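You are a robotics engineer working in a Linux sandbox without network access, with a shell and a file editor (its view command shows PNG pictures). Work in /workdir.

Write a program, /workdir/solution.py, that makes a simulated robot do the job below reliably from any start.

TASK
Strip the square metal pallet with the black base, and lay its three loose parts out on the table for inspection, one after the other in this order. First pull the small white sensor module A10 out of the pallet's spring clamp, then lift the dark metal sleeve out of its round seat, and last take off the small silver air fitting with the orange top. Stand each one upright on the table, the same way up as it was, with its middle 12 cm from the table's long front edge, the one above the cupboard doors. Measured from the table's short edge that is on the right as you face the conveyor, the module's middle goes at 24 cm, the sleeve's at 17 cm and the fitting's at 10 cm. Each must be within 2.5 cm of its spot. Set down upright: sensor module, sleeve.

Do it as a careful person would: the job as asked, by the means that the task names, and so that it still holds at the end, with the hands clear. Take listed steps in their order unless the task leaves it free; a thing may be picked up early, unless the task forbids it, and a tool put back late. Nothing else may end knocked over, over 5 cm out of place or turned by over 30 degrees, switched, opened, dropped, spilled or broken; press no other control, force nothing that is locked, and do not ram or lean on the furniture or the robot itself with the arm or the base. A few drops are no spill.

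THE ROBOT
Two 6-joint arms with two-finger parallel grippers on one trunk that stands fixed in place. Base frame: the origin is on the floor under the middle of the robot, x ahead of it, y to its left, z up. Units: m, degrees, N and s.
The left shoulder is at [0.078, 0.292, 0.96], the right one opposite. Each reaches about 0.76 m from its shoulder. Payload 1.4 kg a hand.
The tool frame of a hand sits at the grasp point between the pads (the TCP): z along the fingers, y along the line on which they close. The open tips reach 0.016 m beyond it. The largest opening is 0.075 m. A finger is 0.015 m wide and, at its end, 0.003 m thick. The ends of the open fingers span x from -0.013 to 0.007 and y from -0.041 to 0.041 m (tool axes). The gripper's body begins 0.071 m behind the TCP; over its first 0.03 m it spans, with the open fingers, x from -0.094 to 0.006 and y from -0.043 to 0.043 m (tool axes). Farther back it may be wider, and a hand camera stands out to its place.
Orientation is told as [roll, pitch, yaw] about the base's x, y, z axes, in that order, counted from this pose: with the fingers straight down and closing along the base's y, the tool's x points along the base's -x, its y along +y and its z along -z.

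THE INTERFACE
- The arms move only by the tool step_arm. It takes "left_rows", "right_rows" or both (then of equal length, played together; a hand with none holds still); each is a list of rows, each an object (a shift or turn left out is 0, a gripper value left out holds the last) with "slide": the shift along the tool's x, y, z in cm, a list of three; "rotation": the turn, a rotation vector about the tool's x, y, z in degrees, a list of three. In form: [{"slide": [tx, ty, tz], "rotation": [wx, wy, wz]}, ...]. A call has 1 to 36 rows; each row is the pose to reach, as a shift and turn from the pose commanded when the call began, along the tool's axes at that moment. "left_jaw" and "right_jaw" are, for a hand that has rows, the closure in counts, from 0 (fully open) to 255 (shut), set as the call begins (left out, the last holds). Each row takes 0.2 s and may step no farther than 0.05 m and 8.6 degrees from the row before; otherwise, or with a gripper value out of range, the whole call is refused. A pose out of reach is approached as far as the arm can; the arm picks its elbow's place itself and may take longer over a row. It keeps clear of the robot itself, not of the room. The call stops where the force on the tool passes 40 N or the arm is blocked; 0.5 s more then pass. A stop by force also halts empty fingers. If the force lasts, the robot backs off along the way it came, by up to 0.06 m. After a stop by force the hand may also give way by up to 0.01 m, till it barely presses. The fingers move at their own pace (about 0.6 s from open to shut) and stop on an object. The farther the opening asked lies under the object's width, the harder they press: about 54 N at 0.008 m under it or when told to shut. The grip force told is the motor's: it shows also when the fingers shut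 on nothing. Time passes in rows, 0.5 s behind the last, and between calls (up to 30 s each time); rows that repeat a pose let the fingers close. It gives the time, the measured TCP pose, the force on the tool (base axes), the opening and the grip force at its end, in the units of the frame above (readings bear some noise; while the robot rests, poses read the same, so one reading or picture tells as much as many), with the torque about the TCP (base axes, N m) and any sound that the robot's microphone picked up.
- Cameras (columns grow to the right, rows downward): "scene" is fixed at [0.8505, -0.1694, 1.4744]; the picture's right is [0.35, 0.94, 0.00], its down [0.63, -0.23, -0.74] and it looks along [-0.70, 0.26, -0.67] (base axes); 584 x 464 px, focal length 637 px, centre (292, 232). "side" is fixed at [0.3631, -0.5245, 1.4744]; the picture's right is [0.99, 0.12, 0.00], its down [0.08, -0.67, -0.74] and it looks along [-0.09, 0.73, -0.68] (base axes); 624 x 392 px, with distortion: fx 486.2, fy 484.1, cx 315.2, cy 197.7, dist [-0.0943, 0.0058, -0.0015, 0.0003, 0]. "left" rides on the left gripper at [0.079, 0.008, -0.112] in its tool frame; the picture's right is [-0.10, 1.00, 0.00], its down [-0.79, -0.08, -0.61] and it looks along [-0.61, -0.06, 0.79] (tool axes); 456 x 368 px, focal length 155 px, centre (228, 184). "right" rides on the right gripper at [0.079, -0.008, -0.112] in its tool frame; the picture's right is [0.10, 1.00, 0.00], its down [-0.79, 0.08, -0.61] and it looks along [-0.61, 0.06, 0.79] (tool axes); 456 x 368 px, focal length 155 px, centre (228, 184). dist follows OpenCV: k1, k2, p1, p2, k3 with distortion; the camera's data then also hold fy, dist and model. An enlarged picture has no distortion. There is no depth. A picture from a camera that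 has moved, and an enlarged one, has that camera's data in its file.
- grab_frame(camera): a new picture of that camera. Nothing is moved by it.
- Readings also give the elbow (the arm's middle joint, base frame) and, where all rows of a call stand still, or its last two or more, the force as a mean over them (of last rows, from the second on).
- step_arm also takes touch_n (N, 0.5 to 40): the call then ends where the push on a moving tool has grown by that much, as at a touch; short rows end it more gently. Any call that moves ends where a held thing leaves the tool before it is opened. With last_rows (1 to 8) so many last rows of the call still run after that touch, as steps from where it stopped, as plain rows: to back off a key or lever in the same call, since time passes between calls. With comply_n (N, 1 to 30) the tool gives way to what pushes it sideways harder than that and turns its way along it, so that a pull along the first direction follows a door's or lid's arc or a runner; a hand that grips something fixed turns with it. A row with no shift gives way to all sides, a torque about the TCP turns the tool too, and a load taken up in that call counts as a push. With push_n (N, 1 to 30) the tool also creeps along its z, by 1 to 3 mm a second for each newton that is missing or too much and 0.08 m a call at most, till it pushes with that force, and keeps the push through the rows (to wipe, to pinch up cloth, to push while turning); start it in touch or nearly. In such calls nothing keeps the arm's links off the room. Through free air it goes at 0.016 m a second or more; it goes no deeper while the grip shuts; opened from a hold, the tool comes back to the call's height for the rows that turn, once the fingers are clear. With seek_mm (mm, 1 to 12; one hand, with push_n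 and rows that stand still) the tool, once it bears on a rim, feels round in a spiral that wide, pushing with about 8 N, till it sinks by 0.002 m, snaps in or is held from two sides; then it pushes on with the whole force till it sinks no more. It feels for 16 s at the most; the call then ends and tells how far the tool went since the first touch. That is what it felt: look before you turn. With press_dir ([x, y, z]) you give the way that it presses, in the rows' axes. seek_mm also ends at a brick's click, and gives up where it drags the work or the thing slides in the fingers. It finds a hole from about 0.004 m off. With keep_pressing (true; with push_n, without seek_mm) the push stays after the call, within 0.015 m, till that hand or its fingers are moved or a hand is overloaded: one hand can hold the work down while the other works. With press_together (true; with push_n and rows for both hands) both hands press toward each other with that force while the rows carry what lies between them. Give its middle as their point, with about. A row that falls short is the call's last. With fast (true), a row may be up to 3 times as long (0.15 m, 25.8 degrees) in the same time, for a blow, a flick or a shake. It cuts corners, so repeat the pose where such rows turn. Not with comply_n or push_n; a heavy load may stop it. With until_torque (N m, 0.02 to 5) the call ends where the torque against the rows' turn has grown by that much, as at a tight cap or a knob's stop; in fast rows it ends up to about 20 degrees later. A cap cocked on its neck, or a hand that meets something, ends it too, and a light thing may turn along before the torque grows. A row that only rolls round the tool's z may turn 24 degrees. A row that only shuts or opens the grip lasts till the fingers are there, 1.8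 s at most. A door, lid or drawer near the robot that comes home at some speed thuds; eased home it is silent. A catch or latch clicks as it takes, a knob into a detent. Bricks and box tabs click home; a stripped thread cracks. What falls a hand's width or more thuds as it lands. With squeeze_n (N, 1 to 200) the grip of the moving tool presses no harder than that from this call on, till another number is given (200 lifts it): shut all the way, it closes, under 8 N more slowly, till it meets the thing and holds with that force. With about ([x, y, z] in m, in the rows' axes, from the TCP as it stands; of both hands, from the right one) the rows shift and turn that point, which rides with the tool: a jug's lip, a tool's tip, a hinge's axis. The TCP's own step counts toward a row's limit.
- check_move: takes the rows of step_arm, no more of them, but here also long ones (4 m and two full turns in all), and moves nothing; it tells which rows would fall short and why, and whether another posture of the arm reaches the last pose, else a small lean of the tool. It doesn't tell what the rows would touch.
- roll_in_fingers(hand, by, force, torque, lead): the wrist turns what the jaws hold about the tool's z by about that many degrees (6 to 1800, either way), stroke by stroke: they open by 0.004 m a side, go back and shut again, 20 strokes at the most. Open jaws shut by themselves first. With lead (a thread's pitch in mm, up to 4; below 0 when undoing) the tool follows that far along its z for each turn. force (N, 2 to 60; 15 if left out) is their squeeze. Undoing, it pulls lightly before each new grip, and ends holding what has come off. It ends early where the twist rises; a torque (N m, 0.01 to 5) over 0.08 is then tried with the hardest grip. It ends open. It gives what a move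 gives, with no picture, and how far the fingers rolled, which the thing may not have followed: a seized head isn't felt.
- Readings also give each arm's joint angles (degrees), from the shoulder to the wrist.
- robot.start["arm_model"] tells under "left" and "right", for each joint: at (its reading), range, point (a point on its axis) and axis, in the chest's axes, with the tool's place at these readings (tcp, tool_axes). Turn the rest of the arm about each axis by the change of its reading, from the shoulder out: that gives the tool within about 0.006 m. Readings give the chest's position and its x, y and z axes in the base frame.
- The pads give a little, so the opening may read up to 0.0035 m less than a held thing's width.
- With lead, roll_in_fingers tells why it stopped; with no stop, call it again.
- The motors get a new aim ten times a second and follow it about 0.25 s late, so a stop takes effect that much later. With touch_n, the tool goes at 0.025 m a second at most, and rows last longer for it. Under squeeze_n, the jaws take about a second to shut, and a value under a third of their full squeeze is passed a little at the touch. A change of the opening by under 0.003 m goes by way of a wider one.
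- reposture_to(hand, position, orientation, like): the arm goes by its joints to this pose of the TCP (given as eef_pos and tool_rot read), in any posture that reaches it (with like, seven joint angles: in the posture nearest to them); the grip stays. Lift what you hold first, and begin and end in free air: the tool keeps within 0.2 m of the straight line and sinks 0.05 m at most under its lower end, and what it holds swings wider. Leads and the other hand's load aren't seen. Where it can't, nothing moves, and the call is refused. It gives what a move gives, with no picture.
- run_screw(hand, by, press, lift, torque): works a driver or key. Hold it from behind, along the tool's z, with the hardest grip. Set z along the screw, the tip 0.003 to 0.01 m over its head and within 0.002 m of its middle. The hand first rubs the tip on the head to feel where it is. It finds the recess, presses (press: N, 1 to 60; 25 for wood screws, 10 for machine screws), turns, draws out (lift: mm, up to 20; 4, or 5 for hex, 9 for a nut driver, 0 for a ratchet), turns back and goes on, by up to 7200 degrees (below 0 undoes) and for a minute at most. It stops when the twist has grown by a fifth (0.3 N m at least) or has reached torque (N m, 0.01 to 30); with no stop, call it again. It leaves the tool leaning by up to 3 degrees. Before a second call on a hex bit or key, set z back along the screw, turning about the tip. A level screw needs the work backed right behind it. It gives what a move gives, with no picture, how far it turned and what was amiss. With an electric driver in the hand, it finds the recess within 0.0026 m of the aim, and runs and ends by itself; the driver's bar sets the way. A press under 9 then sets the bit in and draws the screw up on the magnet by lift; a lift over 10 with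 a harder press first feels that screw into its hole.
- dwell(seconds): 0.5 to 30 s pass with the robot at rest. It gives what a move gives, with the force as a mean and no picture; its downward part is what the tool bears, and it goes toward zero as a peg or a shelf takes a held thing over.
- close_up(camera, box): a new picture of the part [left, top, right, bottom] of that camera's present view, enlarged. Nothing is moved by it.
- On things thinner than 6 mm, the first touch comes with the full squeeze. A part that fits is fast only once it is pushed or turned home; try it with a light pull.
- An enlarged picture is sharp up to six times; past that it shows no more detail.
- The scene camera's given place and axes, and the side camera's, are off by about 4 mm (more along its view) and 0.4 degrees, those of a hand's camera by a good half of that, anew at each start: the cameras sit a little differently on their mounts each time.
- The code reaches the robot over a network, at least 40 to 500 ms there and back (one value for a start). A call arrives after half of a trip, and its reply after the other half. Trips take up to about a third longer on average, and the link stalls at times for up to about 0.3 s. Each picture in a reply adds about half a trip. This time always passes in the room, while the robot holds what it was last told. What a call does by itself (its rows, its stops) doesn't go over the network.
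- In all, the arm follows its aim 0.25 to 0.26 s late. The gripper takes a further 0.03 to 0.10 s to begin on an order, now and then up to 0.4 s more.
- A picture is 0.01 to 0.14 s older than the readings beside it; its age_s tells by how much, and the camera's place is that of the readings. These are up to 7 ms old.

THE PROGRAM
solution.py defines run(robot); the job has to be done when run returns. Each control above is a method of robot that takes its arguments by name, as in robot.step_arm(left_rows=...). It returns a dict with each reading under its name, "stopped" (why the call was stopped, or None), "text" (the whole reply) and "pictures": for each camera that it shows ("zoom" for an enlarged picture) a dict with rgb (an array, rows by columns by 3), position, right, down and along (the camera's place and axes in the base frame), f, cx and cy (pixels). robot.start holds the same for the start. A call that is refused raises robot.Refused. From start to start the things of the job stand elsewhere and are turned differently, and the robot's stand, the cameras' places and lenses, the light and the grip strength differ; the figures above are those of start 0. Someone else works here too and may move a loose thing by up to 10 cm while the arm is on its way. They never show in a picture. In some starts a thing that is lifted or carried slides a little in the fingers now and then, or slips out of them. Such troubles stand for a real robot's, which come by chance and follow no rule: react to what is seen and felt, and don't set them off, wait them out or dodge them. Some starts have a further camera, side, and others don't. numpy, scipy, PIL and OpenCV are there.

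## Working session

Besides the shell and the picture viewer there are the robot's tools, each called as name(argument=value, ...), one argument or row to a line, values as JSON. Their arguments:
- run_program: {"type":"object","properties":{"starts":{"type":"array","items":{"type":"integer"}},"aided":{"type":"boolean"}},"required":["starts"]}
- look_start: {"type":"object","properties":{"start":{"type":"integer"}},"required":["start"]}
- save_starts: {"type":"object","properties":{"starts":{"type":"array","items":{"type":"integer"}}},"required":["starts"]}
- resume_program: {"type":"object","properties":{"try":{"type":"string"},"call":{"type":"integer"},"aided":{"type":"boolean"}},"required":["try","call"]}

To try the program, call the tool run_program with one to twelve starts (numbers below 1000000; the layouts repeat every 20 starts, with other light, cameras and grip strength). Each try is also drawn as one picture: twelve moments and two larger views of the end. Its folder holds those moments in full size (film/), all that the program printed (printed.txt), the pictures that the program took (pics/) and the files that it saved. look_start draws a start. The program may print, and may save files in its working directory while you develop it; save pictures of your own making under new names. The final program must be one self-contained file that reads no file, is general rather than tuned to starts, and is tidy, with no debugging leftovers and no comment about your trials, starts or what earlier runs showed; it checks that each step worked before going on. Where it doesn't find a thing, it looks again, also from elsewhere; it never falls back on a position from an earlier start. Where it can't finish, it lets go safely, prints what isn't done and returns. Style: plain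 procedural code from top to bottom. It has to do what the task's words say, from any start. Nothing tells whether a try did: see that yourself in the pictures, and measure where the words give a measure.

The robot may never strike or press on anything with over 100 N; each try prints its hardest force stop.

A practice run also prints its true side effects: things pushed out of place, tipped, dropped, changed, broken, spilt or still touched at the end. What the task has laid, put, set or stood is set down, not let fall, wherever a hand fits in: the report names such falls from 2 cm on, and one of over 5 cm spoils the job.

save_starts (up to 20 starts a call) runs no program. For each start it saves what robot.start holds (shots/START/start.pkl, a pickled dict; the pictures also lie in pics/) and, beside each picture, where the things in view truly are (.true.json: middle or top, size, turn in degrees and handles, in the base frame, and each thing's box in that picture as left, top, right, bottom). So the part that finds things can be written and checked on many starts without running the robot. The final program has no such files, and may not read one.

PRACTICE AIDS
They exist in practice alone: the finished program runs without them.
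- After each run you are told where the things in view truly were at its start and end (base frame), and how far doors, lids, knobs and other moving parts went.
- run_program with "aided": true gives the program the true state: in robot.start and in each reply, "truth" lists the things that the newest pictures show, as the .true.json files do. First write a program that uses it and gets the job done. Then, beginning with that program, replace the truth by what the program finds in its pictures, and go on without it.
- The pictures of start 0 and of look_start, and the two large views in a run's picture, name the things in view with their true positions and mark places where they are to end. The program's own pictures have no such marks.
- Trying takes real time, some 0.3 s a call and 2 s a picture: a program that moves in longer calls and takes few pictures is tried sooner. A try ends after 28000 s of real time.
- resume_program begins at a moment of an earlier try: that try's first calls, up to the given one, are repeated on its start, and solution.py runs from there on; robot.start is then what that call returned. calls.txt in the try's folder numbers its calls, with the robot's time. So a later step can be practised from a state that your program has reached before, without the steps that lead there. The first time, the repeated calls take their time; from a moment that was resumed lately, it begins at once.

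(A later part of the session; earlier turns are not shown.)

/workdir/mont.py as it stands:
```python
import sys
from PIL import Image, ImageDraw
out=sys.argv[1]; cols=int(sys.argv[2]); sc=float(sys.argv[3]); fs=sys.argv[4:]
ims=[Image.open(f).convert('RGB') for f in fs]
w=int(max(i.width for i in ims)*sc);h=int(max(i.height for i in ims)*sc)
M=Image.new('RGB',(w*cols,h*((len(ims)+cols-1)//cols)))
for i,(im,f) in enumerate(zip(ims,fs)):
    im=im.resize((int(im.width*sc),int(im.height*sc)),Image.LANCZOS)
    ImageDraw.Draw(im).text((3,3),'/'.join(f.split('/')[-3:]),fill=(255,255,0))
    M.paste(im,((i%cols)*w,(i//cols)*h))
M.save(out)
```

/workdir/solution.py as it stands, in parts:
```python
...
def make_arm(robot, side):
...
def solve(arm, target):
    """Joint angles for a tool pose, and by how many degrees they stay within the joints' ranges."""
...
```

```bash
cd /workdir; P=runs/004_start1/pics; python3 mont.py v1.png 4 1.1 $P/026_zoom.png $P/028_zoom.png $P/032_zoom.png $P/034_zoom.png $P/048_zoom.png $P/064_zoom.png $P/067_zoom.png $P/070_zoom.png $P/085_zoom.png $P/106_zoom.png $P/109_zoom.png $P/126_zoom.png; grep -h "stopped in" runs/004_start1/printed.txt | cut -c150-
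```

```text
, 0.858]t0 air[0.51, 0.15, 0.857]t0 stopped in row 4 (left hand): the held thing left the tool; the commanded pose is now the measured one ['stopped in row 4 (left hand): the held thing left the tool; the commanded pose is now the measured one']
```

View /workdir/v1.png

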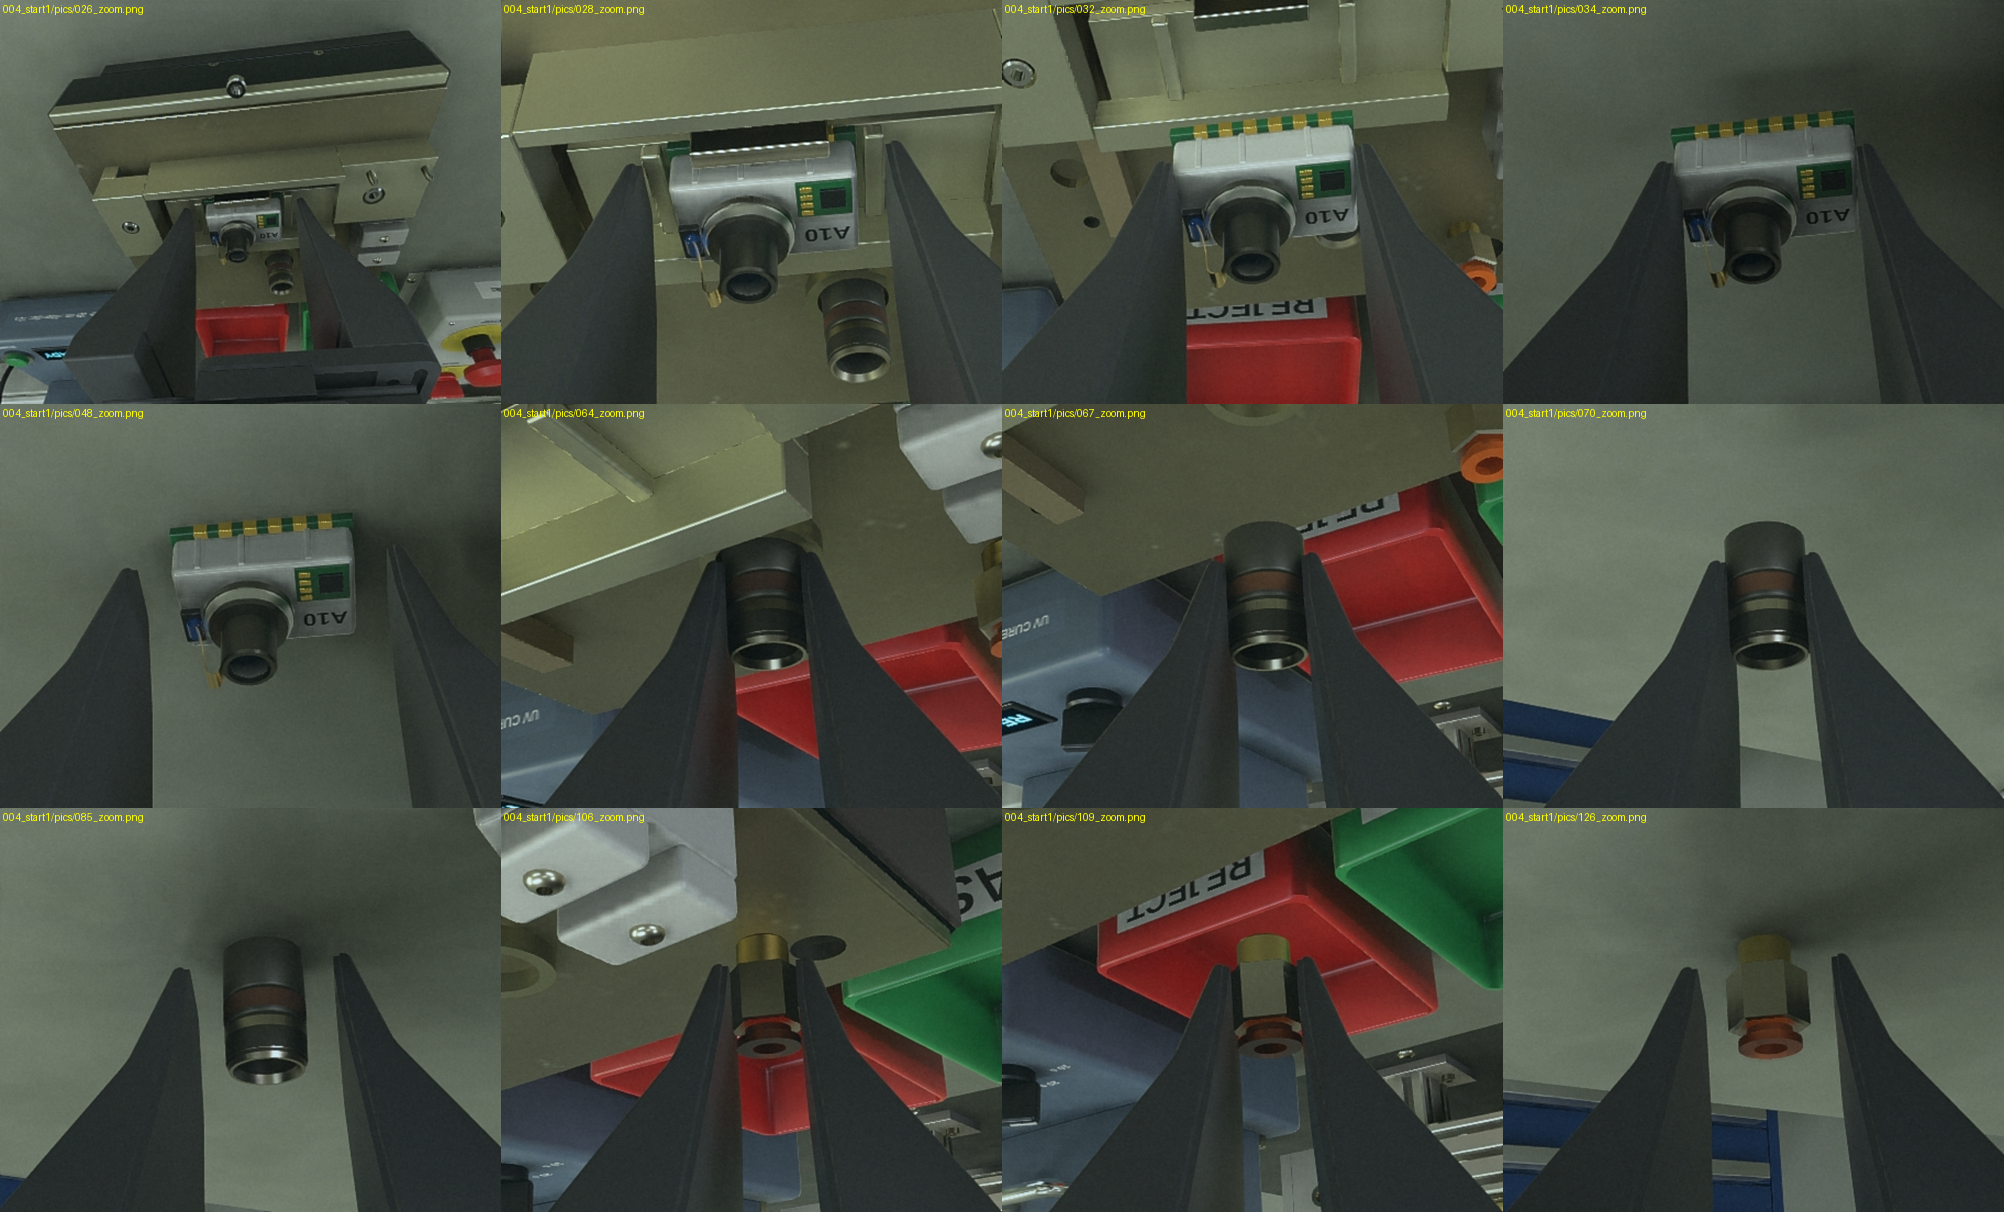

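```bash
cd /workdir; cat > env.py <<'E'
import sys,pickle,json,glob
import numpy as np
np.set_printoptions(suppress=True,precision=2,linewidth=170)
class FR:
    def __init__(s,i): s.start=pickle.load(open(f'/workdir/shots/{i}/start.pkl','rb'))
def loadpic(f):
    import cv2
    p=json.load(open(f[:-4]+'.json'));p={k:(np.array(v) if isinstance(v,list) else v) for k,v in p.items()};p['rgb']=cv2.imread(f)[...,::-1].copy();return p
def sheet(f,ims,cols):
    import cv2
    h=max(i.shape[0] for i in ims);w=max(i.shape[1] for i in ims)
    M=np.zeros((h*((len(ims)+cols-1)//cols),w*cols,3),np.uint8)
    for k,i in enumerate(ims): M[(k//cols)*h:(k//cols)*h+i.shape[0],(k%cols)*w:(k%cols)*w+i.shape[1]]=i
    cv2.imwrite(f,M[...,::-1])
E
cat > an1.py <<'E'
from env import *
from solution import *
L=make_arm(FR(1),'left')
tr=[t for t in pickle.load(open('runs/004_start1/trace.pkl','rb')) if t['side']=='left']
q0=None
for t in tr[:62]:
    L.angles=t['q'];qr=solve(L,t['read'])[0];qc=solve(L,t['cmd'])[0]
    if q0 is not None and (t['t']<28 or 39<t['t']<61): print(t['t'],'dcmd',np.degrees(qc-c0),'dq',np.degrees(qr-q0),'lag',np.degrees(qc-qr))
    q0=qr;c0=qc
E
python3 an1.py
```

```text
8.0 dcmd [ 17.06  33.01 -42.28   8.34   3.68  16.7 ] dq [ 17.09  32.32 -41.63   7.35   3.71  16.76] lag [ 0.11  1.2  -1.41  0.78  0.26 -0.04]
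10.1 dcmd [  3.7  -10.22  21.96 -12.93   2.7    5.59] dq [  3.76  -8.18  19.94 -11.63   2.74   5.53] lag [ 0.05 -0.84  0.6  -0.52  0.23  0.02]
11.8 dcmd [-0.04  0.89  2.89 -3.81 -0.15 -0.1 ] dq [ 0.04  0.03  3.01 -4.02 -0.05  0.11] lag [-0.04  0.01  0.49 -0.31  0.12 -0.19]
12.6 dcmd [-0.04  0.02  0.47 -0.31  0.13 -0.19] dq [-0.1  -0.07  1.01 -0.59 -0.   -0.05] lag [ 0.02  0.1  -0.05 -0.04  0.25 -0.34]
13.4 dcmd [ 0.06  0.08 -0.52  0.27  0.13 -0.15] dq [ 0.14  0.05 -0.1   0.09  0.26 -0.24] lag [-0.07  0.14 -0.47  0.15  0.13 -0.24]
14.2 dcmd [-0.08  0.04 -0.44  0.19 -0.13  0.1 ] dq [-0.09  0.01 -0.44  0.24 -0.12 -0.01] lag [-0.07  0.18 -0.47  0.09  0.12 -0.13]
16.3 dcmd [-0.1   0.9   3.64 -4.55 -0.1  -0.  ] dq [-0.09  0.4   2.8  -3.99  0.04 -0.  ] lag [-0.07  0.68  0.38 -0.46 -0.02 -0.13]
17.1 dcmd [-0.    0.77  1.37 -1.35 -0.14 -0.  ] dq [-0.05  0.65  1.81 -1.85 -0.17 -0.07] lag [-0.02  0.8  -0.07  0.05  0.   -0.07]
17.9 dcmd [ 0.05  0.07 -0.37  0.49  0.03  0.07] dq [0.19 0.21 0.01 0.47 0.17 0.08] lag [-0.17  0.66 -0.45  0.06 -0.14 -0.08]
18.7 dcmd [-0.15 -0.13 -0.39  0.02 -0.14 -0.02] dq [-0.05  0.12 -0.65  0.25 -0.06  0.01] lag [-0.26  0.4  -0.19 -0.17 -0.22 -0.11]
19.5 dcmd [-0.09 -0.26  0.26 -0.24 -0.08 -0.03] dq [-0.14 -0.11  0.36 -0.75 -0.04 -0.01] lag [-0.21  0.25 -0.29  0.34 -0.27 -0.13]
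20.3 dcmd [ 0.05 -0.15 -0.1   0.51 -0.04 -0.02] dq [-0.02  0.15 -0.19  0.83 -0.04 -0.01] lag [-0.15 -0.05 -0.2   0.01 -0.27 -0.14]
21.1 dcmd [ 0.07 -0.3   0.09 -0.32 -0.   -0.01] dq [ 0.04  0.   -0.05  0.06  0.01  0.04] lag [-0.12 -0.36 -0.05 -0.37 -0.28 -0.19]
21.9 dcmd [ 0.02 -0.3   0.14 -0.38 -0.01 -0.05] dq [-0.03 -0.08  0.04 -0.59 -0.07 -0.01] lag [-0.07 -0.58  0.05 -0.16 -0.23 -0.23]
22.7 dcmd [ 0.05 -0.23  0.1   0.22  0.06 -0.04] dq [-0.04 -0.13  0.14 -0.01 -0.01 -0.04] lag [ 0.02 -0.68  0.01  0.07 -0.16 -0.23]
25.3 dcmd [-0.  0. -0.  0. -0. -0.] dq [ 0.07 -0.02  0.05  0.    0.06 -0.12] lag [-0.05 -0.66 -0.04  0.07 -0.22 -0.11]
26.8 dcmd [-0.   -0.86 -3.3   4.15 -0.   -0.  ] dq [ 0.12 -0.11 -0.85  1.41  0.15 -0.12] lag [-0.17 -1.41 -2.48  2.81 -0.37  0.01]
39.8 dcmd [-0.   -0.28 -0.43  0.71 -0.   -0.  ] dq [ 0.01 -0.01 -0.08  0.09  0.    0.01] lag [ 0.15  0.66  0.86 -0.81 -0.18 -0.35]
41.9 dcmd [ 0. -0.  0. -0.  0.  0.] dq [ 0.    0.01 -0.11  0.1  -0.    0.  ] lag [ 0.15  0.65  0.98 -0.91 -0.18 -0.35]
44.1 dcmd [-0.   -2.49 -7.07  9.57 -0.   -0.  ] dq [ 0.01 -1.17 -5.19  7.9   0.03 -0.18] lag [ 0.14 -0.67 -0.91  0.76 -0.21 -0.16]
45.3 dcmd [-0.06 -8.69  5.8   2.88 -0.01 -0.06] dq [-0.05 -9.03  5.14  2.67 -0.09 -0.11] lag [ 0.14 -0.33 -0.25  0.97 -0.14 -0.11]
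47.5 dcmd [-19.21 -16.12  26.4  -29.68  -6.04 -28.19] dq [-18.96 -15.72  25.8  -28.17  -5.63 -28.02] lag [-0.11 -0.73  0.36 -0.54 -0.55 -0.28]
49.3 dcmd [-0.21  1.33  2.73 -3.98 -0.15  0.14] dq [-0.23  0.08  2.84 -4.04 -0.42  0.03] lag [-0.1   0.52  0.25 -0.48 -0.28 -0.17]
50.1 dcmd [-0.09  0.53  0.23 -0.47 -0.28 -0.17] dq [-0.02  0.28  0.39 -0.87 -0.   -0.02] lag [-0.17  0.78  0.08 -0.09 -0.55 -0.32]
50.9 dcmd [-0.07  0.25 -0.15  0.39 -0.27 -0.15] dq [ 0.08  0.33 -0.02  0.18 -0.19 -0.26] lag [-0.32  0.7  -0.05  0.12 -0.64 -0.22]
53.0 dcmd [-0.03  1.41  3.04 -4.63 -0.03 -0.02] dq [-0.17  1.55  2.4  -3.75 -0.09  0.03] lag [-0.18  0.56  0.58 -0.76 -0.57 -0.27]
53.8 dcmd [ 0.14  0.16  1.17 -1.71  0.07 -0.05] dq [-0.07  0.26  0.97 -1.55 -0.48 -0.15] lag [ 0.03  0.46  0.78 -0.91 -0.03 -0.17]
56.9 dcmd [-0.  0. -0.  0. -0. -0.] dq [ 0.01 -0.07  0.68 -0.8   0.01  0.  ] lag [ 0.02  0.54  0.1  -0.11 -0.04 -0.17]
58.9 dcmd [-0.   -1.6  -2.51  4.11  0.   -0.  ] dq [ 0.05 -0.1  -1.98  3.69  0.02 -0.01] lag [-0.03 -0.97 -0.42  0.32 -0.06 -0.16]
60.3 dcmd [ 0.16 -2.1  -5.35  7.11  0.5   0.28] dq [-0.02 -2.04 -5.67  7.51 -0.   -0.02] lag [ 0.16 -1.03 -0.11 -0.08  0.44  0.14]
```

```bash
cd /workdir; ls; ls src runs; wc -l src/*.py; cat src/a_geom.py src/b_models.py
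```

```text
an1.py
ba.py
ba0.pkl
ba1.pkl
ba2.py
env.py
ex1.py
ex2.py
fing.py
fing2.py
kin.py
lib0.py
m_left.png
m_right.png
m_scene.png
m_side.png
mont.py
pics
rect.py
runs
sc.py
shots
solution.py
src
start0
tab.py
trk.py
v1.png
v2.png
runs:
002_start0
003_start1
003_start3
004_start1

src:
a_geom.py
b_models.py
c_vision.py
d_arm.py
dbg.py
v1.py
   85 src/a_geom.py
   24 src/b_models.py
  187 src/c_vision.py
  146 src/d_arm.py
   11 src/dbg.py
   59 src/v1.py
  512 total
from types import SimpleNamespace

import cv2
import numpy as np
from scipy.spatial.transform import Rotation

# ---------------------------------------------------------------- poses (4 x 4 matrices, m)

TOOL_DOWN = np.diag([-1.0, 1.0, -1.0])
UP = np.array([0.0, 0.0, 1.0])
inv = np.linalg.inv
norm = np.linalg.norm


def pose(position, axes=np.eye(3)):
    result = np.eye(4)
    result[:3, :3], result[:3, 3] = axes, position
    return result


def turn(vector):
    return Rotation.from_rotvec(vector).as_matrix()


def turn_vector(axes):
    return Rotation.from_matrix(axes).as_rotvec()


def about_z(degrees):
    return turn(UP * np.radians(degrees))


def tool_axes(roll, pitch, yaw):
    return Rotation.from_euler("xyz", [roll, pitch, yaw], degrees=True).as_matrix() @ TOOL_DOWN


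def carry(frame, points):
    return np.asarray(points) @ frame[:3, :3].T + frame[:3, 3]


def shifted(frame, shift):
    return pose(frame[:3, 3] + shift, frame[:3, :3])


def heading(vector):
    return np.degrees(np.arctan2(vector[1], vector[0]))


def wrapped(degrees, period=360.0):
    return (degrees + period / 2) % period - period / 2


def difference(target, frame):
    """Shift and turn from frame to target, in base axes."""
    return np.r_[target[:3, 3] - frame[:3, 3], turn_vector(target[:3, :3] @ frame[:3, :3].T)]


def nudged(frame, change):
    return pose(frame[:3, 3] + change[:3], turn(change[3:]) @ frame[:3, :3])


# ---------------------------------------------------------------- shapes (given in mm)

def prism(corners, bottom, top, colour=None, edges="all"):
    """An upright convex prism; edges says which of its edges show well: all, top or none."""
    corners = np.array(corners, float) / 1000
    along = np.roll(corners, -1, 0) - corners
    outward = np.c_[along[:, 1], -along[:, 0], np.zeros(len(along))] / norm(along, axis=1)[:, None]
    return SimpleNamespace(corners=corners, bottom=bottom / 1000, top=top / 1000, colour=colour, edges=edges,
                           normals=np.vstack([outward, UP, -UP]),
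                           offsets=np.r_[(outward[:, :2] * corners).sum(1), top / 1000, -bottom / 1000])


def block(x0, x1, y0, y1, bottom, top, colour=None, edges="all"):
    return prism([(x0, y0), (x1, y0), (x1, y1), (x0, y1)], bottom, top, colour, edges)


def post(x, y, radius, bottom, top, colour=None, edges="all", sides=20):
    angles = (np.arange(sides) + 0.5) * 2 * np.pi / sides
    return prism(np.c_[x + radius * np.cos(angles), y + radius * np.sin(angles)], bottom, top, colour, edges)


def ring(x, y, radius, height):
    """A circle that is seen on a top face."""
    return post(x, y, radius, height - 0.01, height, edges="top")


# Each thing's frame has its origin under its middle and z up. The pallet's x runs from the clamp to the sleeve.
TABLE_HEIGHT = 0.80
PLATE_HEIGHT = 0.047
PALLET = [
    block(-80, 80, -80, 80, 0, 43.4, edges="none"),
    block(-78.5, 77.1, -77.9, 78.1, 43.4, 47.2, edges="top"),
    block(-53.8, -16.2, -64.8, -43.4, 47, 69.7, edges="top"),
    block(-53.6, -50.5, -43.4, 38, 47, 69.8, edges="top"),
    block(-18.4, -11.3, -43.1, 38, 47, 68.9, edges="top"),
    block(-54, -20.2, 38, 75.8, 47, 63, edges="top"),
    block(-16.1, -5, 51.9, 73.8, 47, 66.4, edges="top"),
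    block(0.4, 11.6, 51.9, 73.8, 47, 66.4, edges="top"),
    block(-16, 31.7, -52.9, -43.9, 50, 54.6, edges="top"),
    block(-42, -18.4, -39, 38, 47, 59, edges="none"),
    post(21, 11.8, 11.4, 47, 51.6, edges="top"),
    ring(-36, -54.9, 3.9, 70), ring(-36, 53.9, 4.9, 63.1),
    ring(12.7, -60.2, 5.4, 47.4), ring(32.3, -59.3, 2.2, 47.4), ring(59.7, 57.9, 5.2, 47.4),
]
# The outline of a finger as its hand's camera sees it: tool x, distance outward from the pad, tool z.
FINGER = np.array([(-36.2, 1.1, -19.3), (-6.9, -0.1, 14.3), (6.3, 0.3, 16.4), (5.6, 2.6, 13.7),
                   (5.6, 7.3, -11.9), (6.0, 17.4, -36.9)]) / 1000
FINGER_ROOT = np.array([(-65, 0, -60), (-65, 30, -71), (6, 35, -71), (6, 0, -71)]) / 1000
```

```bash
cd /workdir; cat src/c_vision.py
```

```text
# ---------------------------------------------------------------- fitting shapes to pictures

def camera_pose(picture):
    left, _, right = np.linalg.svd(np.stack([picture["right"], picture["down"], picture["along"]], 1))
    return pose(picture["position"], left @ right)


def make_view(picture, camera=None):
    """A picture with its colour gradients and the pose of its camera."""
    smooth = cv2.GaussianBlur(np.log(picture["rgb"].astype(np.float32) + 20), (0, 0), 0.9)
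    return SimpleNamespace(rgb=picture["rgb"], smooth=smooth, f=picture["f"],
                           centre=np.array([picture["cx"], picture["cy"]]) - 0.5,
                           size=np.array(picture["rgb"].shape[1::-1]),
                           gx=cv2.Sobel(smooth, cv2.CV_32F, 1, 0) / 8, gy=cv2.Sobel(smooth, cv2.CV_32F, 0, 1) / 8,
                           free=np.ones(picture["rgb"].shape[:2], np.float32),
                           camera=camera_pose(picture) if camera is None else camera)


def pixels(view, points):
    """Pixels of points given in the camera's frame."""
    return points[..., :2] / np.maximum(points[..., 2:], 0.005) * view.f + view.centre


def sample(image, places):
    places = np.clip(places, -9, 9999).astype(np.float32)
    return cv2.remap(image, places[..., 0], places[..., 1], cv2.INTER_LINEAR)


def along_lines(starts, ends, spacing):
    """Points spread evenly over line segments, and the direction at each."""
    lengths = norm(ends - starts, axis=1)
    counts = np.maximum(1, np.round(lengths / spacing)).astype(int)
    line = np.repeat(np.arange(len(counts)), counts)
    share = np.concatenate([(np.arange(n) + 0.5) / n for n in counts])
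    spans = (ends - starts)[line]
    return starts[line] + share[:, None] * spans, spans / lengths[line, None]


def rim(solid, height):
    return np.c_[solid.corners, np.full(len(solid.corners), height)]


def hidden(solids, points, eye):
    """Which points lie behind one of the solids, seen from eye."""
    result = np.zeros(len(points), bool)
    for solid in solids:
        depth = points @ solid.normals.T - solid.offsets + 0.0002
        rate = (eye - points) @ solid.normals.T
        crossing = -depth / np.where(np.abs(rate) < 1e-9, 1e-9, rate)
        enter = np.where(rate < -1e-9, crossing, 0).max(1)
        leave = np.where(rate >= -1e-9, crossing, 1).min(1)
        result |= leave > enter
    return result


def outline(solids, eye, spacing):
    """Points and directions on the edges of a shape that show from eye."""
    starts, ends = [], []
    for solid in solids:
        top, bottom = rim(solid, solid.top), rim(solid, solid.bottom)
        if solid.edges != "none":
            starts.append(top)
            ends.append(np.roll(top, -1, 0))
        if solid.edges == "all":
            facing = (solid.normals @ eye > solid.offsets)[:-2]
            upright = (facing != np.roll(facing, 1)) | (len(top) <= 6)
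            starts += [bottom, bottom[upright]]
            ends += [np.roll(bottom, -1, 0), top[upright]]
    points, directions = along_lines(np.vstack(starts), np.vstack(ends), spacing)
    shown = ~hidden(solids, points, eye)
    return points[shown], directions[shown]


def project_edges(view, placed, points, directions):
    """For edge points of a thing placed in the camera's frame: 3D places, pixels and normals of those in sight."""
    spots = carry(placed, points)
    places = pixels(view, spots)
    tangents = pixels(view, carry(placed, points + 1e-4 * directions)) - places
    tangents /= norm(tangents, axis=1, keepdims=True) + 1e-12
    seen = (spots[:, 2] > 0.02) & (places > 3).all(1) & (places < view.size - 4).all(1)
    seen &= sample(view.free, places[None])[0] > 0.99
    return spots[seen], places[seen], np.c_[-tangents[seen, 1], tangents[seen, 0]]


def edge_strength(gx, gy, nx, ny):
    """How strongly the colour changes along the normal rather than across it."""
    return np.maximum(norm(gx * nx + gy * ny, axis=-1) - norm(gy * nx - gx * ny, axis=-1), 0)


def nearest_edges(view, places, normals, reach):
    """Offsets along the normals to the likeliest edge within reach, and a weight for each."""
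    steps = np.arange(-reach, reach + 0.01, 0.5)
    probes = places[:, None] + steps[None, :, None] * normals[:, None]
    strength = edge_strength(sample(view.gx, probes), sample(view.gy, probes),
                             normals[:, 0, None, None], normals[:, 1, None, None])
    before, here, after = strength[:, :-2], strength[:, 1:-1], strength[:, 2:]
    merit = ((here >= before) & (here > after)) * here / (here + 0.08) * np.exp(-(steps[1:-1] / reach) ** 2)
    best = np.arange(len(places)), merit.argmax(1)
    before, here, after = before[best], here[best], after[best]
    fraction = np.clip(0.5 * (before - after) / np.minimum(before - 2 * here + after, -1e-9), -0.5, 0.5)
    return steps[1:-1][best[1]] + 0.5 * fraction, (merit[best] > 0) * here / (here + 0.05)


def fit_edges(view, placed, edges, spread, reaches=(8, 6, 4, 3, 3, 2, 2), pivot=(0, 0, 0)):
    """Refines a thing's pose in the camera's frame; returns it and how well the edges agree (0 to 1).

    edges(eye) gives the edge points; spread says how far the pose may plausibly shift (m) and turn about
    pivot (degrees), along the three axes that the thing has at the outset.
    """
    spread = np.r_[spread[:3], np.radians(spread[3:])]
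    axes, moved, quality = placed[:3, :3], np.zeros(6), 0.0
    for reach in reaches:
        spots, places, normals = project_edges(view, placed, *edges(inv(placed)[:3, 3]))
        if len(spots) < 15:
            return placed, 0.0
        offsets, weights = nearest_edges(view, places, normals, reach)
        centre = carry(placed, pivot)
        pull = np.c_[normals, -(normals * spots[:, :2]).sum(1) / spots[:, 2]] * view.f / spots[:, 2:]
        slopes = np.c_[pull @ axes, np.cross(spots - centre, pull) @ axes] * spread
        step = np.zeros(6)
        for _ in range(4):
            trust = weights / (1 + ((offsets - slopes @ step) / (0.3 * reach)) ** 2)
            step = np.linalg.solve(slopes.T @ (slopes * trust[:, None]) + np.eye(6), slopes.T @ (trust * offsets) - moved)
        moved += step
        change = turn(axes @ (step * spread)[3:])
        placed = pose(centre - change @ centre + axes @ (step * spread)[:3], change) @ placed
        quality = float(np.mean(weights * np.exp(-0.5 * ((offsets - slopes @ step) / 0.8) ** 2)))
    return placed, quality


def slide_edges(view, guesses, edges, reach, blur=2.0):
    """Slides each guessed pose across the picture, by up to reach pixels, to where its edges fit best."""
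    maps = []
    half = int(reach) // 2
    for angle in np.arange(8) * np.pi / 8:
        strength = edge_strength(view.gx, view.gy, np.float32(np.cos(angle)), np.float32(np.sin(angle)))
        maps.append(np.pad(cv2.GaussianBlur(view.free * strength / (strength + 0.05), (0, 0), blur)[::2, ::2], half + 1))
    results = []
    for placed in guesses:
        spots, places, normals = project_edges(view, placed, *edges(inv(placed)[:3, 3]))
        if len(spots) < 15:
            continue
        bins = np.round(np.arctan2(normals[:, 1], normals[:, 0]) / np.pi * 8).astype(int) % 8
        total = sum(maps[b][y + 1:y + 2 * half + 2, x + 1:x + 2 * half + 2]
                    for (x, y), b in zip(np.round(places / 2).astype(int), bins))
        y, x = np.unravel_index(total.argmax(), total.shape)
        shift = np.array([x - half, y - half, 0]) * 2 / view.f * spots[:, 2].mean()
        results.append((total.max() / len(spots), shifted(placed, shift)))
    return [placed for _, placed in sorted(results, key=lambda result: -result[0])]


def pallet_edges(eye):
    return outline(PALLET, eye, 0.0025)


def fit_pallet(view, pallet, doubt):
    """The pallet's pose in the camera's frame, where the camera's aim is uncertain by doubt degrees."""
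    placed = inv(view.camera) @ pallet
    middle = np.array([0, 0, PLATE_HEIGHT])
    sight = carry(placed, middle) / norm(carry(placed, middle))
    rolled = [pose([0, 0, 0], turn(sight * np.radians(roll))) @ placed for roll in np.arange(-(doubt // 2), doubt // 2 + 1) * 2]
    guesses = slide_edges(view, rolled, pallet_edges, min(view.f * np.radians(doubt) + 16, 90))[:4] + [placed]
    spread = [0.02, 0.02, 0.02, doubt / 2, doubt / 2, max(doubt / 2, 3)]
    return max((fit_edges(view, guess, pallet_edges, spread, pivot=middle) for guess in guesses), key=lambda fit: fit[1])


def finger_points(points, side, opening):
    return (points + [0, opening / 2, 0]) * [1, side, 1]


def finger_edges(opening):
    lines = [finger_points(FINGER, side, opening) for side in (-1, 1)]
    found = along_lines(np.vstack([line[:-1] for line in lines]), np.vstack([line[1:] for line in lines]), 0.0015)
    return lambda eye: found


def mask_hand(view, mount, opening):
    """Marks the part of a hand camera's picture that the hand itself fills."""
    pieces = [finger_points(points, side, opening) for side in (-1, 1)
              for points in (FINGER[:5], np.vstack([FINGER[[0, 4, 5]], FINGER_ROOT]))]
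    pieces.append(np.array([(x, y, z) for x in (-0.094, 0.006) for y in (-0.045, 0.045) for z in (-0.066, -0.12)]))
    for piece in pieces:
        hull = cv2.convexHull(np.round(pixels(view, carry(inv(mount), piece))).astype(np.int32))
        cv2.fillConvexPoly(view.free, hull, 0)
    view.free = cv2.erode(view.free, np.ones((5, 5)))
```

```bash
cd /workdir; cat src/d_arm.py src/dbg.py src/v1.py; cat env.py
```

```text
# ---------------------------------------------------------------- the arms

JOINTS = [0, 1, 3, 4, 5, 6]


class Unfinished(Exception):
    """A step could not be done."""


def make_arm(robot, side):
    model = robot.start["arm_model"][side]
    chest = pose(robot.start["chest position"], np.array(robot.start["chest axes"]).T)
    arm = SimpleNamespace(robot=robot, side=side, error=np.zeros(6), jaw=0,
                          points=carry(chest, np.array(model["point"])[JOINTS]),
                          axes=np.array(model["axis"])[JOINTS] @ chest[:3, :3].T,
                          home=np.radians(model["at"])[JOINTS], limits=np.radians(model["range"])[JOINTS],
                          tool=chest @ pose(model["tcp"], np.array(model["tool_axes"]).T))
    arm.axes /= norm(arm.axes, axis=1, keepdims=True)
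    take_readings(arm, robot.start)
    arm.command = arm.read
    arm.mount = inv(arm.read) @ camera_pose(robot.start["pictures"][side])
    arm.stated_mount = arm.mount
    return arm


def take_readings(arm, reply):
    arm.read = pose(reply[arm.side + "_eef_pos"], tool_axes(*reply[arm.side + "_tool_rot"]))
    arm.angles = np.radians(reply[arm.side + "_joint angles"])[JOINTS]
    arm.opening = reply[arm.side + "_opening"]
    arm.force = np.array(reply[arm.side + "_wrist_force"])


def forward(arm, angles):
    """The tool's pose at these joint angles, and how it changes with each of them."""
    frame, points, axes = np.eye(4), [], []
    for point, axis, angle in zip(arm.points, arm.axes, angles - arm.home):
        points.append(carry(frame, point))
        axes.append(frame[:3, :3] @ axis)
        rotation = turn(axis * angle)
        frame = frame @ pose(point - rotation @ point, rotation)
    tool = frame @ arm.tool
    return tool, np.c_[np.cross(axes, tool[:3, 3] - points), axes].T


def solve(arm, target):
    """Joint angles for a tool pose, and by how many degrees they stay within the joints' ranges."""
    angles = arm.angles.copy()
    for _ in range(60):
        tool, slopes = forward(arm, angles)
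        miss = difference(target, tool)
        if norm(miss) < 2e-5:
            break
        step = slopes.T @ np.linalg.solve(slopes @ slopes.T + 1e-5 * np.eye(6), miss)
        angles += step * min(1, 0.3 / np.abs(step).max())
        angles[2] = max(angles[2], np.radians(15))
    margins = np.degrees(np.r_[angles - arm.limits[:, 0], arm.limits[:, 1] - angles, angles[2] - np.radians(25)])
    return angles, margins.min() if norm(miss) < 1e-3 else -90.0


def true_pose(arm, read=None):
    """Where the tool is, given the joints' errors as last seen by the hand's camera."""
    return forward(arm, solve(arm, arm.read if read is None else read)[0] + arm.error)[0]


def as_read(arm, target):
    """What the readings show when the tool truly is at target."""
    return forward(arm, solve(arm, target)[0] - arm.error)[0]


def command(arm, path, pace=0.03, rest=1, jaw=None, **options):
    """Commands the tool straight through the poses of path; returns why it stopped early, or None."""
    poses, last = [], arm.command
    for target in path:
        change = difference(target, last)
        count = int(max(1, np.ceil(norm(change[:3]) / pace), np.ceil(np.degrees(norm(change[3:])) / 6)))
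        poses += [nudged(last, change * (i + 1) / count) for i in range(count)]
        last = target
    poses += [last] * rest
    if jaw is not None:
        arm.jaw = options[arm.side + "_jaw"] = int(np.clip(round(255 * (1 - jaw / 0.075)), 0, 255))
    while poses:
        batch, poses = poses[:36], poses[36:]
        steps = [inv(arm.command) @ target for target in batch]
        rows = [{"slide": (step[:3, 3] * 100).tolist(), "rotation": np.degrees(turn_vector(step[:3, :3])).tolist()}
                for step in steps]
        reply = arm.robot.step_arm(**{arm.side + "_rows": rows}, **options)
        take_readings(arm, reply)
        arm.command = batch[-1]
        LOG(arm, reply, options)
        stop = reply["stopped"] or ("out of reach" if "out of reach" in reply["text"] else None)
        if stop:
            arm.command = arm.read
            return stop
    return None


def move(arm, *path, **options):
    return command(arm, [as_read(arm, target) for target in path], **options)


def settle(arm, target, within=0.0008, tries=8):
    """Works against the joints' friction until the tool is at target."""
    aim = as_read(arm, target)
    for _ in range(tries):
        miss = difference(aim, arm.read)
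        if norm(miss[:3]) < within and np.degrees(norm(miss[3:])) < 1:
            return True
        if command(arm, [nudged(arm.command, miss)], rest=0):
            return False
    return False


def close_up(robot, camera, whole, points, margin=4):
    """An enlarged picture of where these points (in the camera's frame) show in the whole picture."""
    height, width = whole["rgb"].shape[:2]
    places = points[:, :2] / np.maximum(points[:, 2:], 0.01) * whole["f"] + [whole["cx"], whole["cy"]]
    low, high = places.min(0) - margin, places.max(0) + margin
    size = np.clip(high - low, np.array([width, height]) / 6, [width, height])
    low = np.clip((low + high - size) / 2, 0, [width, height] - size)
    return robot.close_up(camera=camera, box=[int(v) for v in np.r_[low, low + size]])["pictures"]["zoom"]


def hand_view(arm, points, margin=4):
    """An enlarged view of these points from the hand's camera."""
    whole = arm.robot.start["pictures"][arm.side]
    picture = close_up(arm.robot, arm.side, whole, carry(inv(true_pose(arm) @ arm.mount), points), margin)
    read = camera_pose(picture) @ inv(arm.stated_mount)
    view = make_view(picture, true_pose(arm, read) @ arm.mount)
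    view.read = read
    return view


def calibrate_mount(arm):
    """Finds where the camera sits on the hand from where it sees the open fingers."""
    edges = finger_edges(arm.opening)
    view = hand_view(arm, carry(true_pose(arm), edges(None)[0]), margin=12)
    guesses = [shifted(inv(arm.mount), [0, 0, depth]) for depth in np.arange(-0.012, 0.0121, 0.002)]
    spread = [0.004, 0.004, 0.004, 0.2, 0.2, 0.2]
    placed, quality = max((fit_edges(view, guess, edges, spread) for guess in slide_edges(view, guesses, edges, 40)[:3]),
                          key=lambda fit: fit[1])
    print("mount", quality, np.round(difference(inv(placed), arm.mount) * 1000, 1))
    if quality > 0.45:
        arm.mount = inv(placed)
    return quality > 0.45


import pickle
TRACE=[]
def rpy(T): return np.round(Rotation.from_matrix(T[:3,:3]@TOOL_DOWN).as_euler('xyz',degrees=True),1)
def LOG(arm, reply, options):
    T={t['name']:t for t in reply.get('truth',[])}
    s=' '.join(f"{n[:3] if n[0]!='w' else 'slv'}{T[n]['centre']}t{T[n].get('tilt')}" for n in ('sensor module','worn lens sleeve','air fitting') if n in T)
    TRACE.append(dict(side=arm.side,cmd=arm.command.copy(),read=arm.read.copy(),q=arm.angles.copy(),F=arm.force,t=reply['time_s'],opt=dict(options),stop=reply['stopped'],truth=T))
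    extra=[l for l in reply['text'].split('\n') if not l.startswith(('left_','right_','time_s','chest','left joints','right joints'))]
    print(f"  {reply['time_s']:.1f} {arm.side[0]} at",np.round(arm.read[:3,3]*1000,1),rpy(arm.read),'lag',np.round(difference(arm.command,arm.read)[:3]*1000,1),'F',arm.force,'op',arm.opening,reply[arm.side+'_grasp_force'],s,reply['stopped'] or '',extra or '')


def sight_pallet(arm, pallet, doubt):
    corners=carry(pallet,[(x,y,z) for x in(-.08,.08) for y in(-.08,.08) for z in(.045,.07)])
    view=hand_view(arm,corners,margin=4+doubt)
    mask_hand(view,arm.mount,arm.opening)
    placed,quality=fit_pallet(view,pallet,doubt)
    tool=pallet@inv(placed)@inv(arm.mount)
    print('sight',round(quality,2),'change',np.round(difference(tool,true_pose(arm,view.read))*[1000,1000,1000,57.3,57.3,57.3],1),'err',np.round(np.degrees(solve(arm,tool)[0]-solve(arm,view.read)[0]),1))
    if quality>0.35: arm.error=solve(arm,tool)[0]-solve(arm,view.read)[0]
    return quality

def run(robot):
    np.set_printoptions(suppress=True)
    T={t['name']:t for t in robot.start['truth']}
    c=T['workpiece pallet']['centre'];pallet=pose([c[0],c[1],.8])
    L=make_arm(robot,'left');R=make_arm(robot,'right')
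    move(R,pose([.25,-.40,1.0],tool_axes(0,0,0)))
    move(L,pose(L.read[:3,3]*[1,1,0]+[0,0,.99],tool_axes(0,0,0)),pose([c[0]-.1,c[1]+.15,.97],tool_axes(0,-10,0)))
    calibrate_mount(L)
    move(L,pose([c[0],c[1],.95],tool_axes(0,-12,0)))
    sight_pallet(L,pallet,8)
    jobs=[('mod',(-.0365,-.004,.080),-12,0,.048,(-.05,-.13),-15,.059,(-.030,-.004)),('slv',(.021,.012,.071),-30,-25,.035,(-.05,-.20),-45,.047,(.021,.012)),('fit',(.0503,.05,.0695),-35,-30,.035,(-.05,-.27),-50,.047,(.0503,.05))]
    for name,at,pitch,yaw,op,goal,gyaw,foot,mid in jobs:
        print('==',name)
        p=carry(pallet,at)
        if name!='mod': p=p-about_z(yaw)@[.0065,0,0]
        grasp=pose(p,tool_axes(0,pitch,yaw))
        move(L,shifted(true_pose(L),[0,0,0]),shifted(grasp,[0,0,.045]),jaw=op)
        sight_pallet(L,pallet,4)
        move(L,shifted(grasp,[0,0,.025]),pace=.01);settle(L,shifted(grasp,[0,0,.025]),.0015)
        sight_pallet(L,pallet,2)
        command(L,[nudged(L.command,difference(as_read(L,shifted(grasp,[0,0,.004])),L.read))],pace=.006)
        settle(L,grasp)
        sight_pallet(L,pallet,2)
        print('grasp miss',np.round(difference(grasp,true_pose(L))*[1000,1000,1000,57.3,57.3,57.3],1))
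        command(L,[L.command],rest=5,jaw=0,squeeze_n=30)
        held=inv(true_pose(L))@pose(carry(pallet,[mid[0],mid[1],foot]))
        tips=lambda: carry(true_pose(L),[(x,y,z) for x in(-.025,.02) for y in(-.03,.03) for z in(-.01,.03)])
        hand_view(L,tips())
        command(L,[shifted(L.command,[0,0,.02])],pace=.005)
        move(L,shifted(grasp,[0,0,.05]),pace=.015)
        hand_view(L,tips())
        spot=pose(carry(pallet,[goal[0],goal[1],0]),about_z(gyaw-yaw))@inv(held)
        move(L,shifted(spot,[0,0,.085]),shifted(spot,[0,0,.02]),pace=.02)
        hand_view(L,tips())
        for k in range(14):
            z=L.read[2,3]
            command(L,[shifted(L.command,[0,0,-.003])],rest=0)
            if k>2 and z-L.read[2,3]<.0008: break
        print('down miss',np.round(difference(spot,true_pose(L))*[1000,1000,1000,57.3,57.3,57.3],1))
        command(L,[shifted(L.command,[0,0,.004])],rest=0)
        command(L,[L.command],rest=3,jaw=L.opening+.012)
        hand_view(L,tips())
        command(L,[shifted(L.command,[0,0,.05])],pace=.01)
        command(L,[shifted(L.command,[-.02,.02,.04])])
    move(L,pose([c[0]-.08,c[1]-.12,.98],tool_axes(0,-5,0)),jaw=.075)
    hand_view(L,carry(pallet,[(x,y,0) for x in(-.19,.09) for y in(-.40,.09)]))
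    pickle.dump(TRACE,open('trace.pkl','wb'))
import sys,pickle,json,glob
import numpy as np
np.set_printoptions(suppress=True,precision=2,linewidth=170)
class FR:
    def __init__(s,i): s.start=pickle.load(open(f'/workdir/shots/{i}/start.pkl','rb'))
def loadpic(f):
    import cv2
    p=json.load(open(f[:-4]+'.json'));p={k:(np.array(v) if isinstance(v,list) else v) for k,v in p.items()};p['rgb']=cv2.imread(f)[...,::-1].copy();return p
def sheet(f,ims,cols):
    import cv2
    h=max(i.shape[0] for i in ims);w=max(i.shape[1] for i in ims)
    M=np.zeros((h*((len(ims)+cols-1)//cols),w*cols,3),np.uint8)
    for k,i in enumerate(ims): M[(k//cols)*h:(k//cols)*h+i.shape[0],(k%cols)*w:(k%cols)*w+i.shape[1]]=i
    cv2.imwrite(f,M[...,::-1])
```

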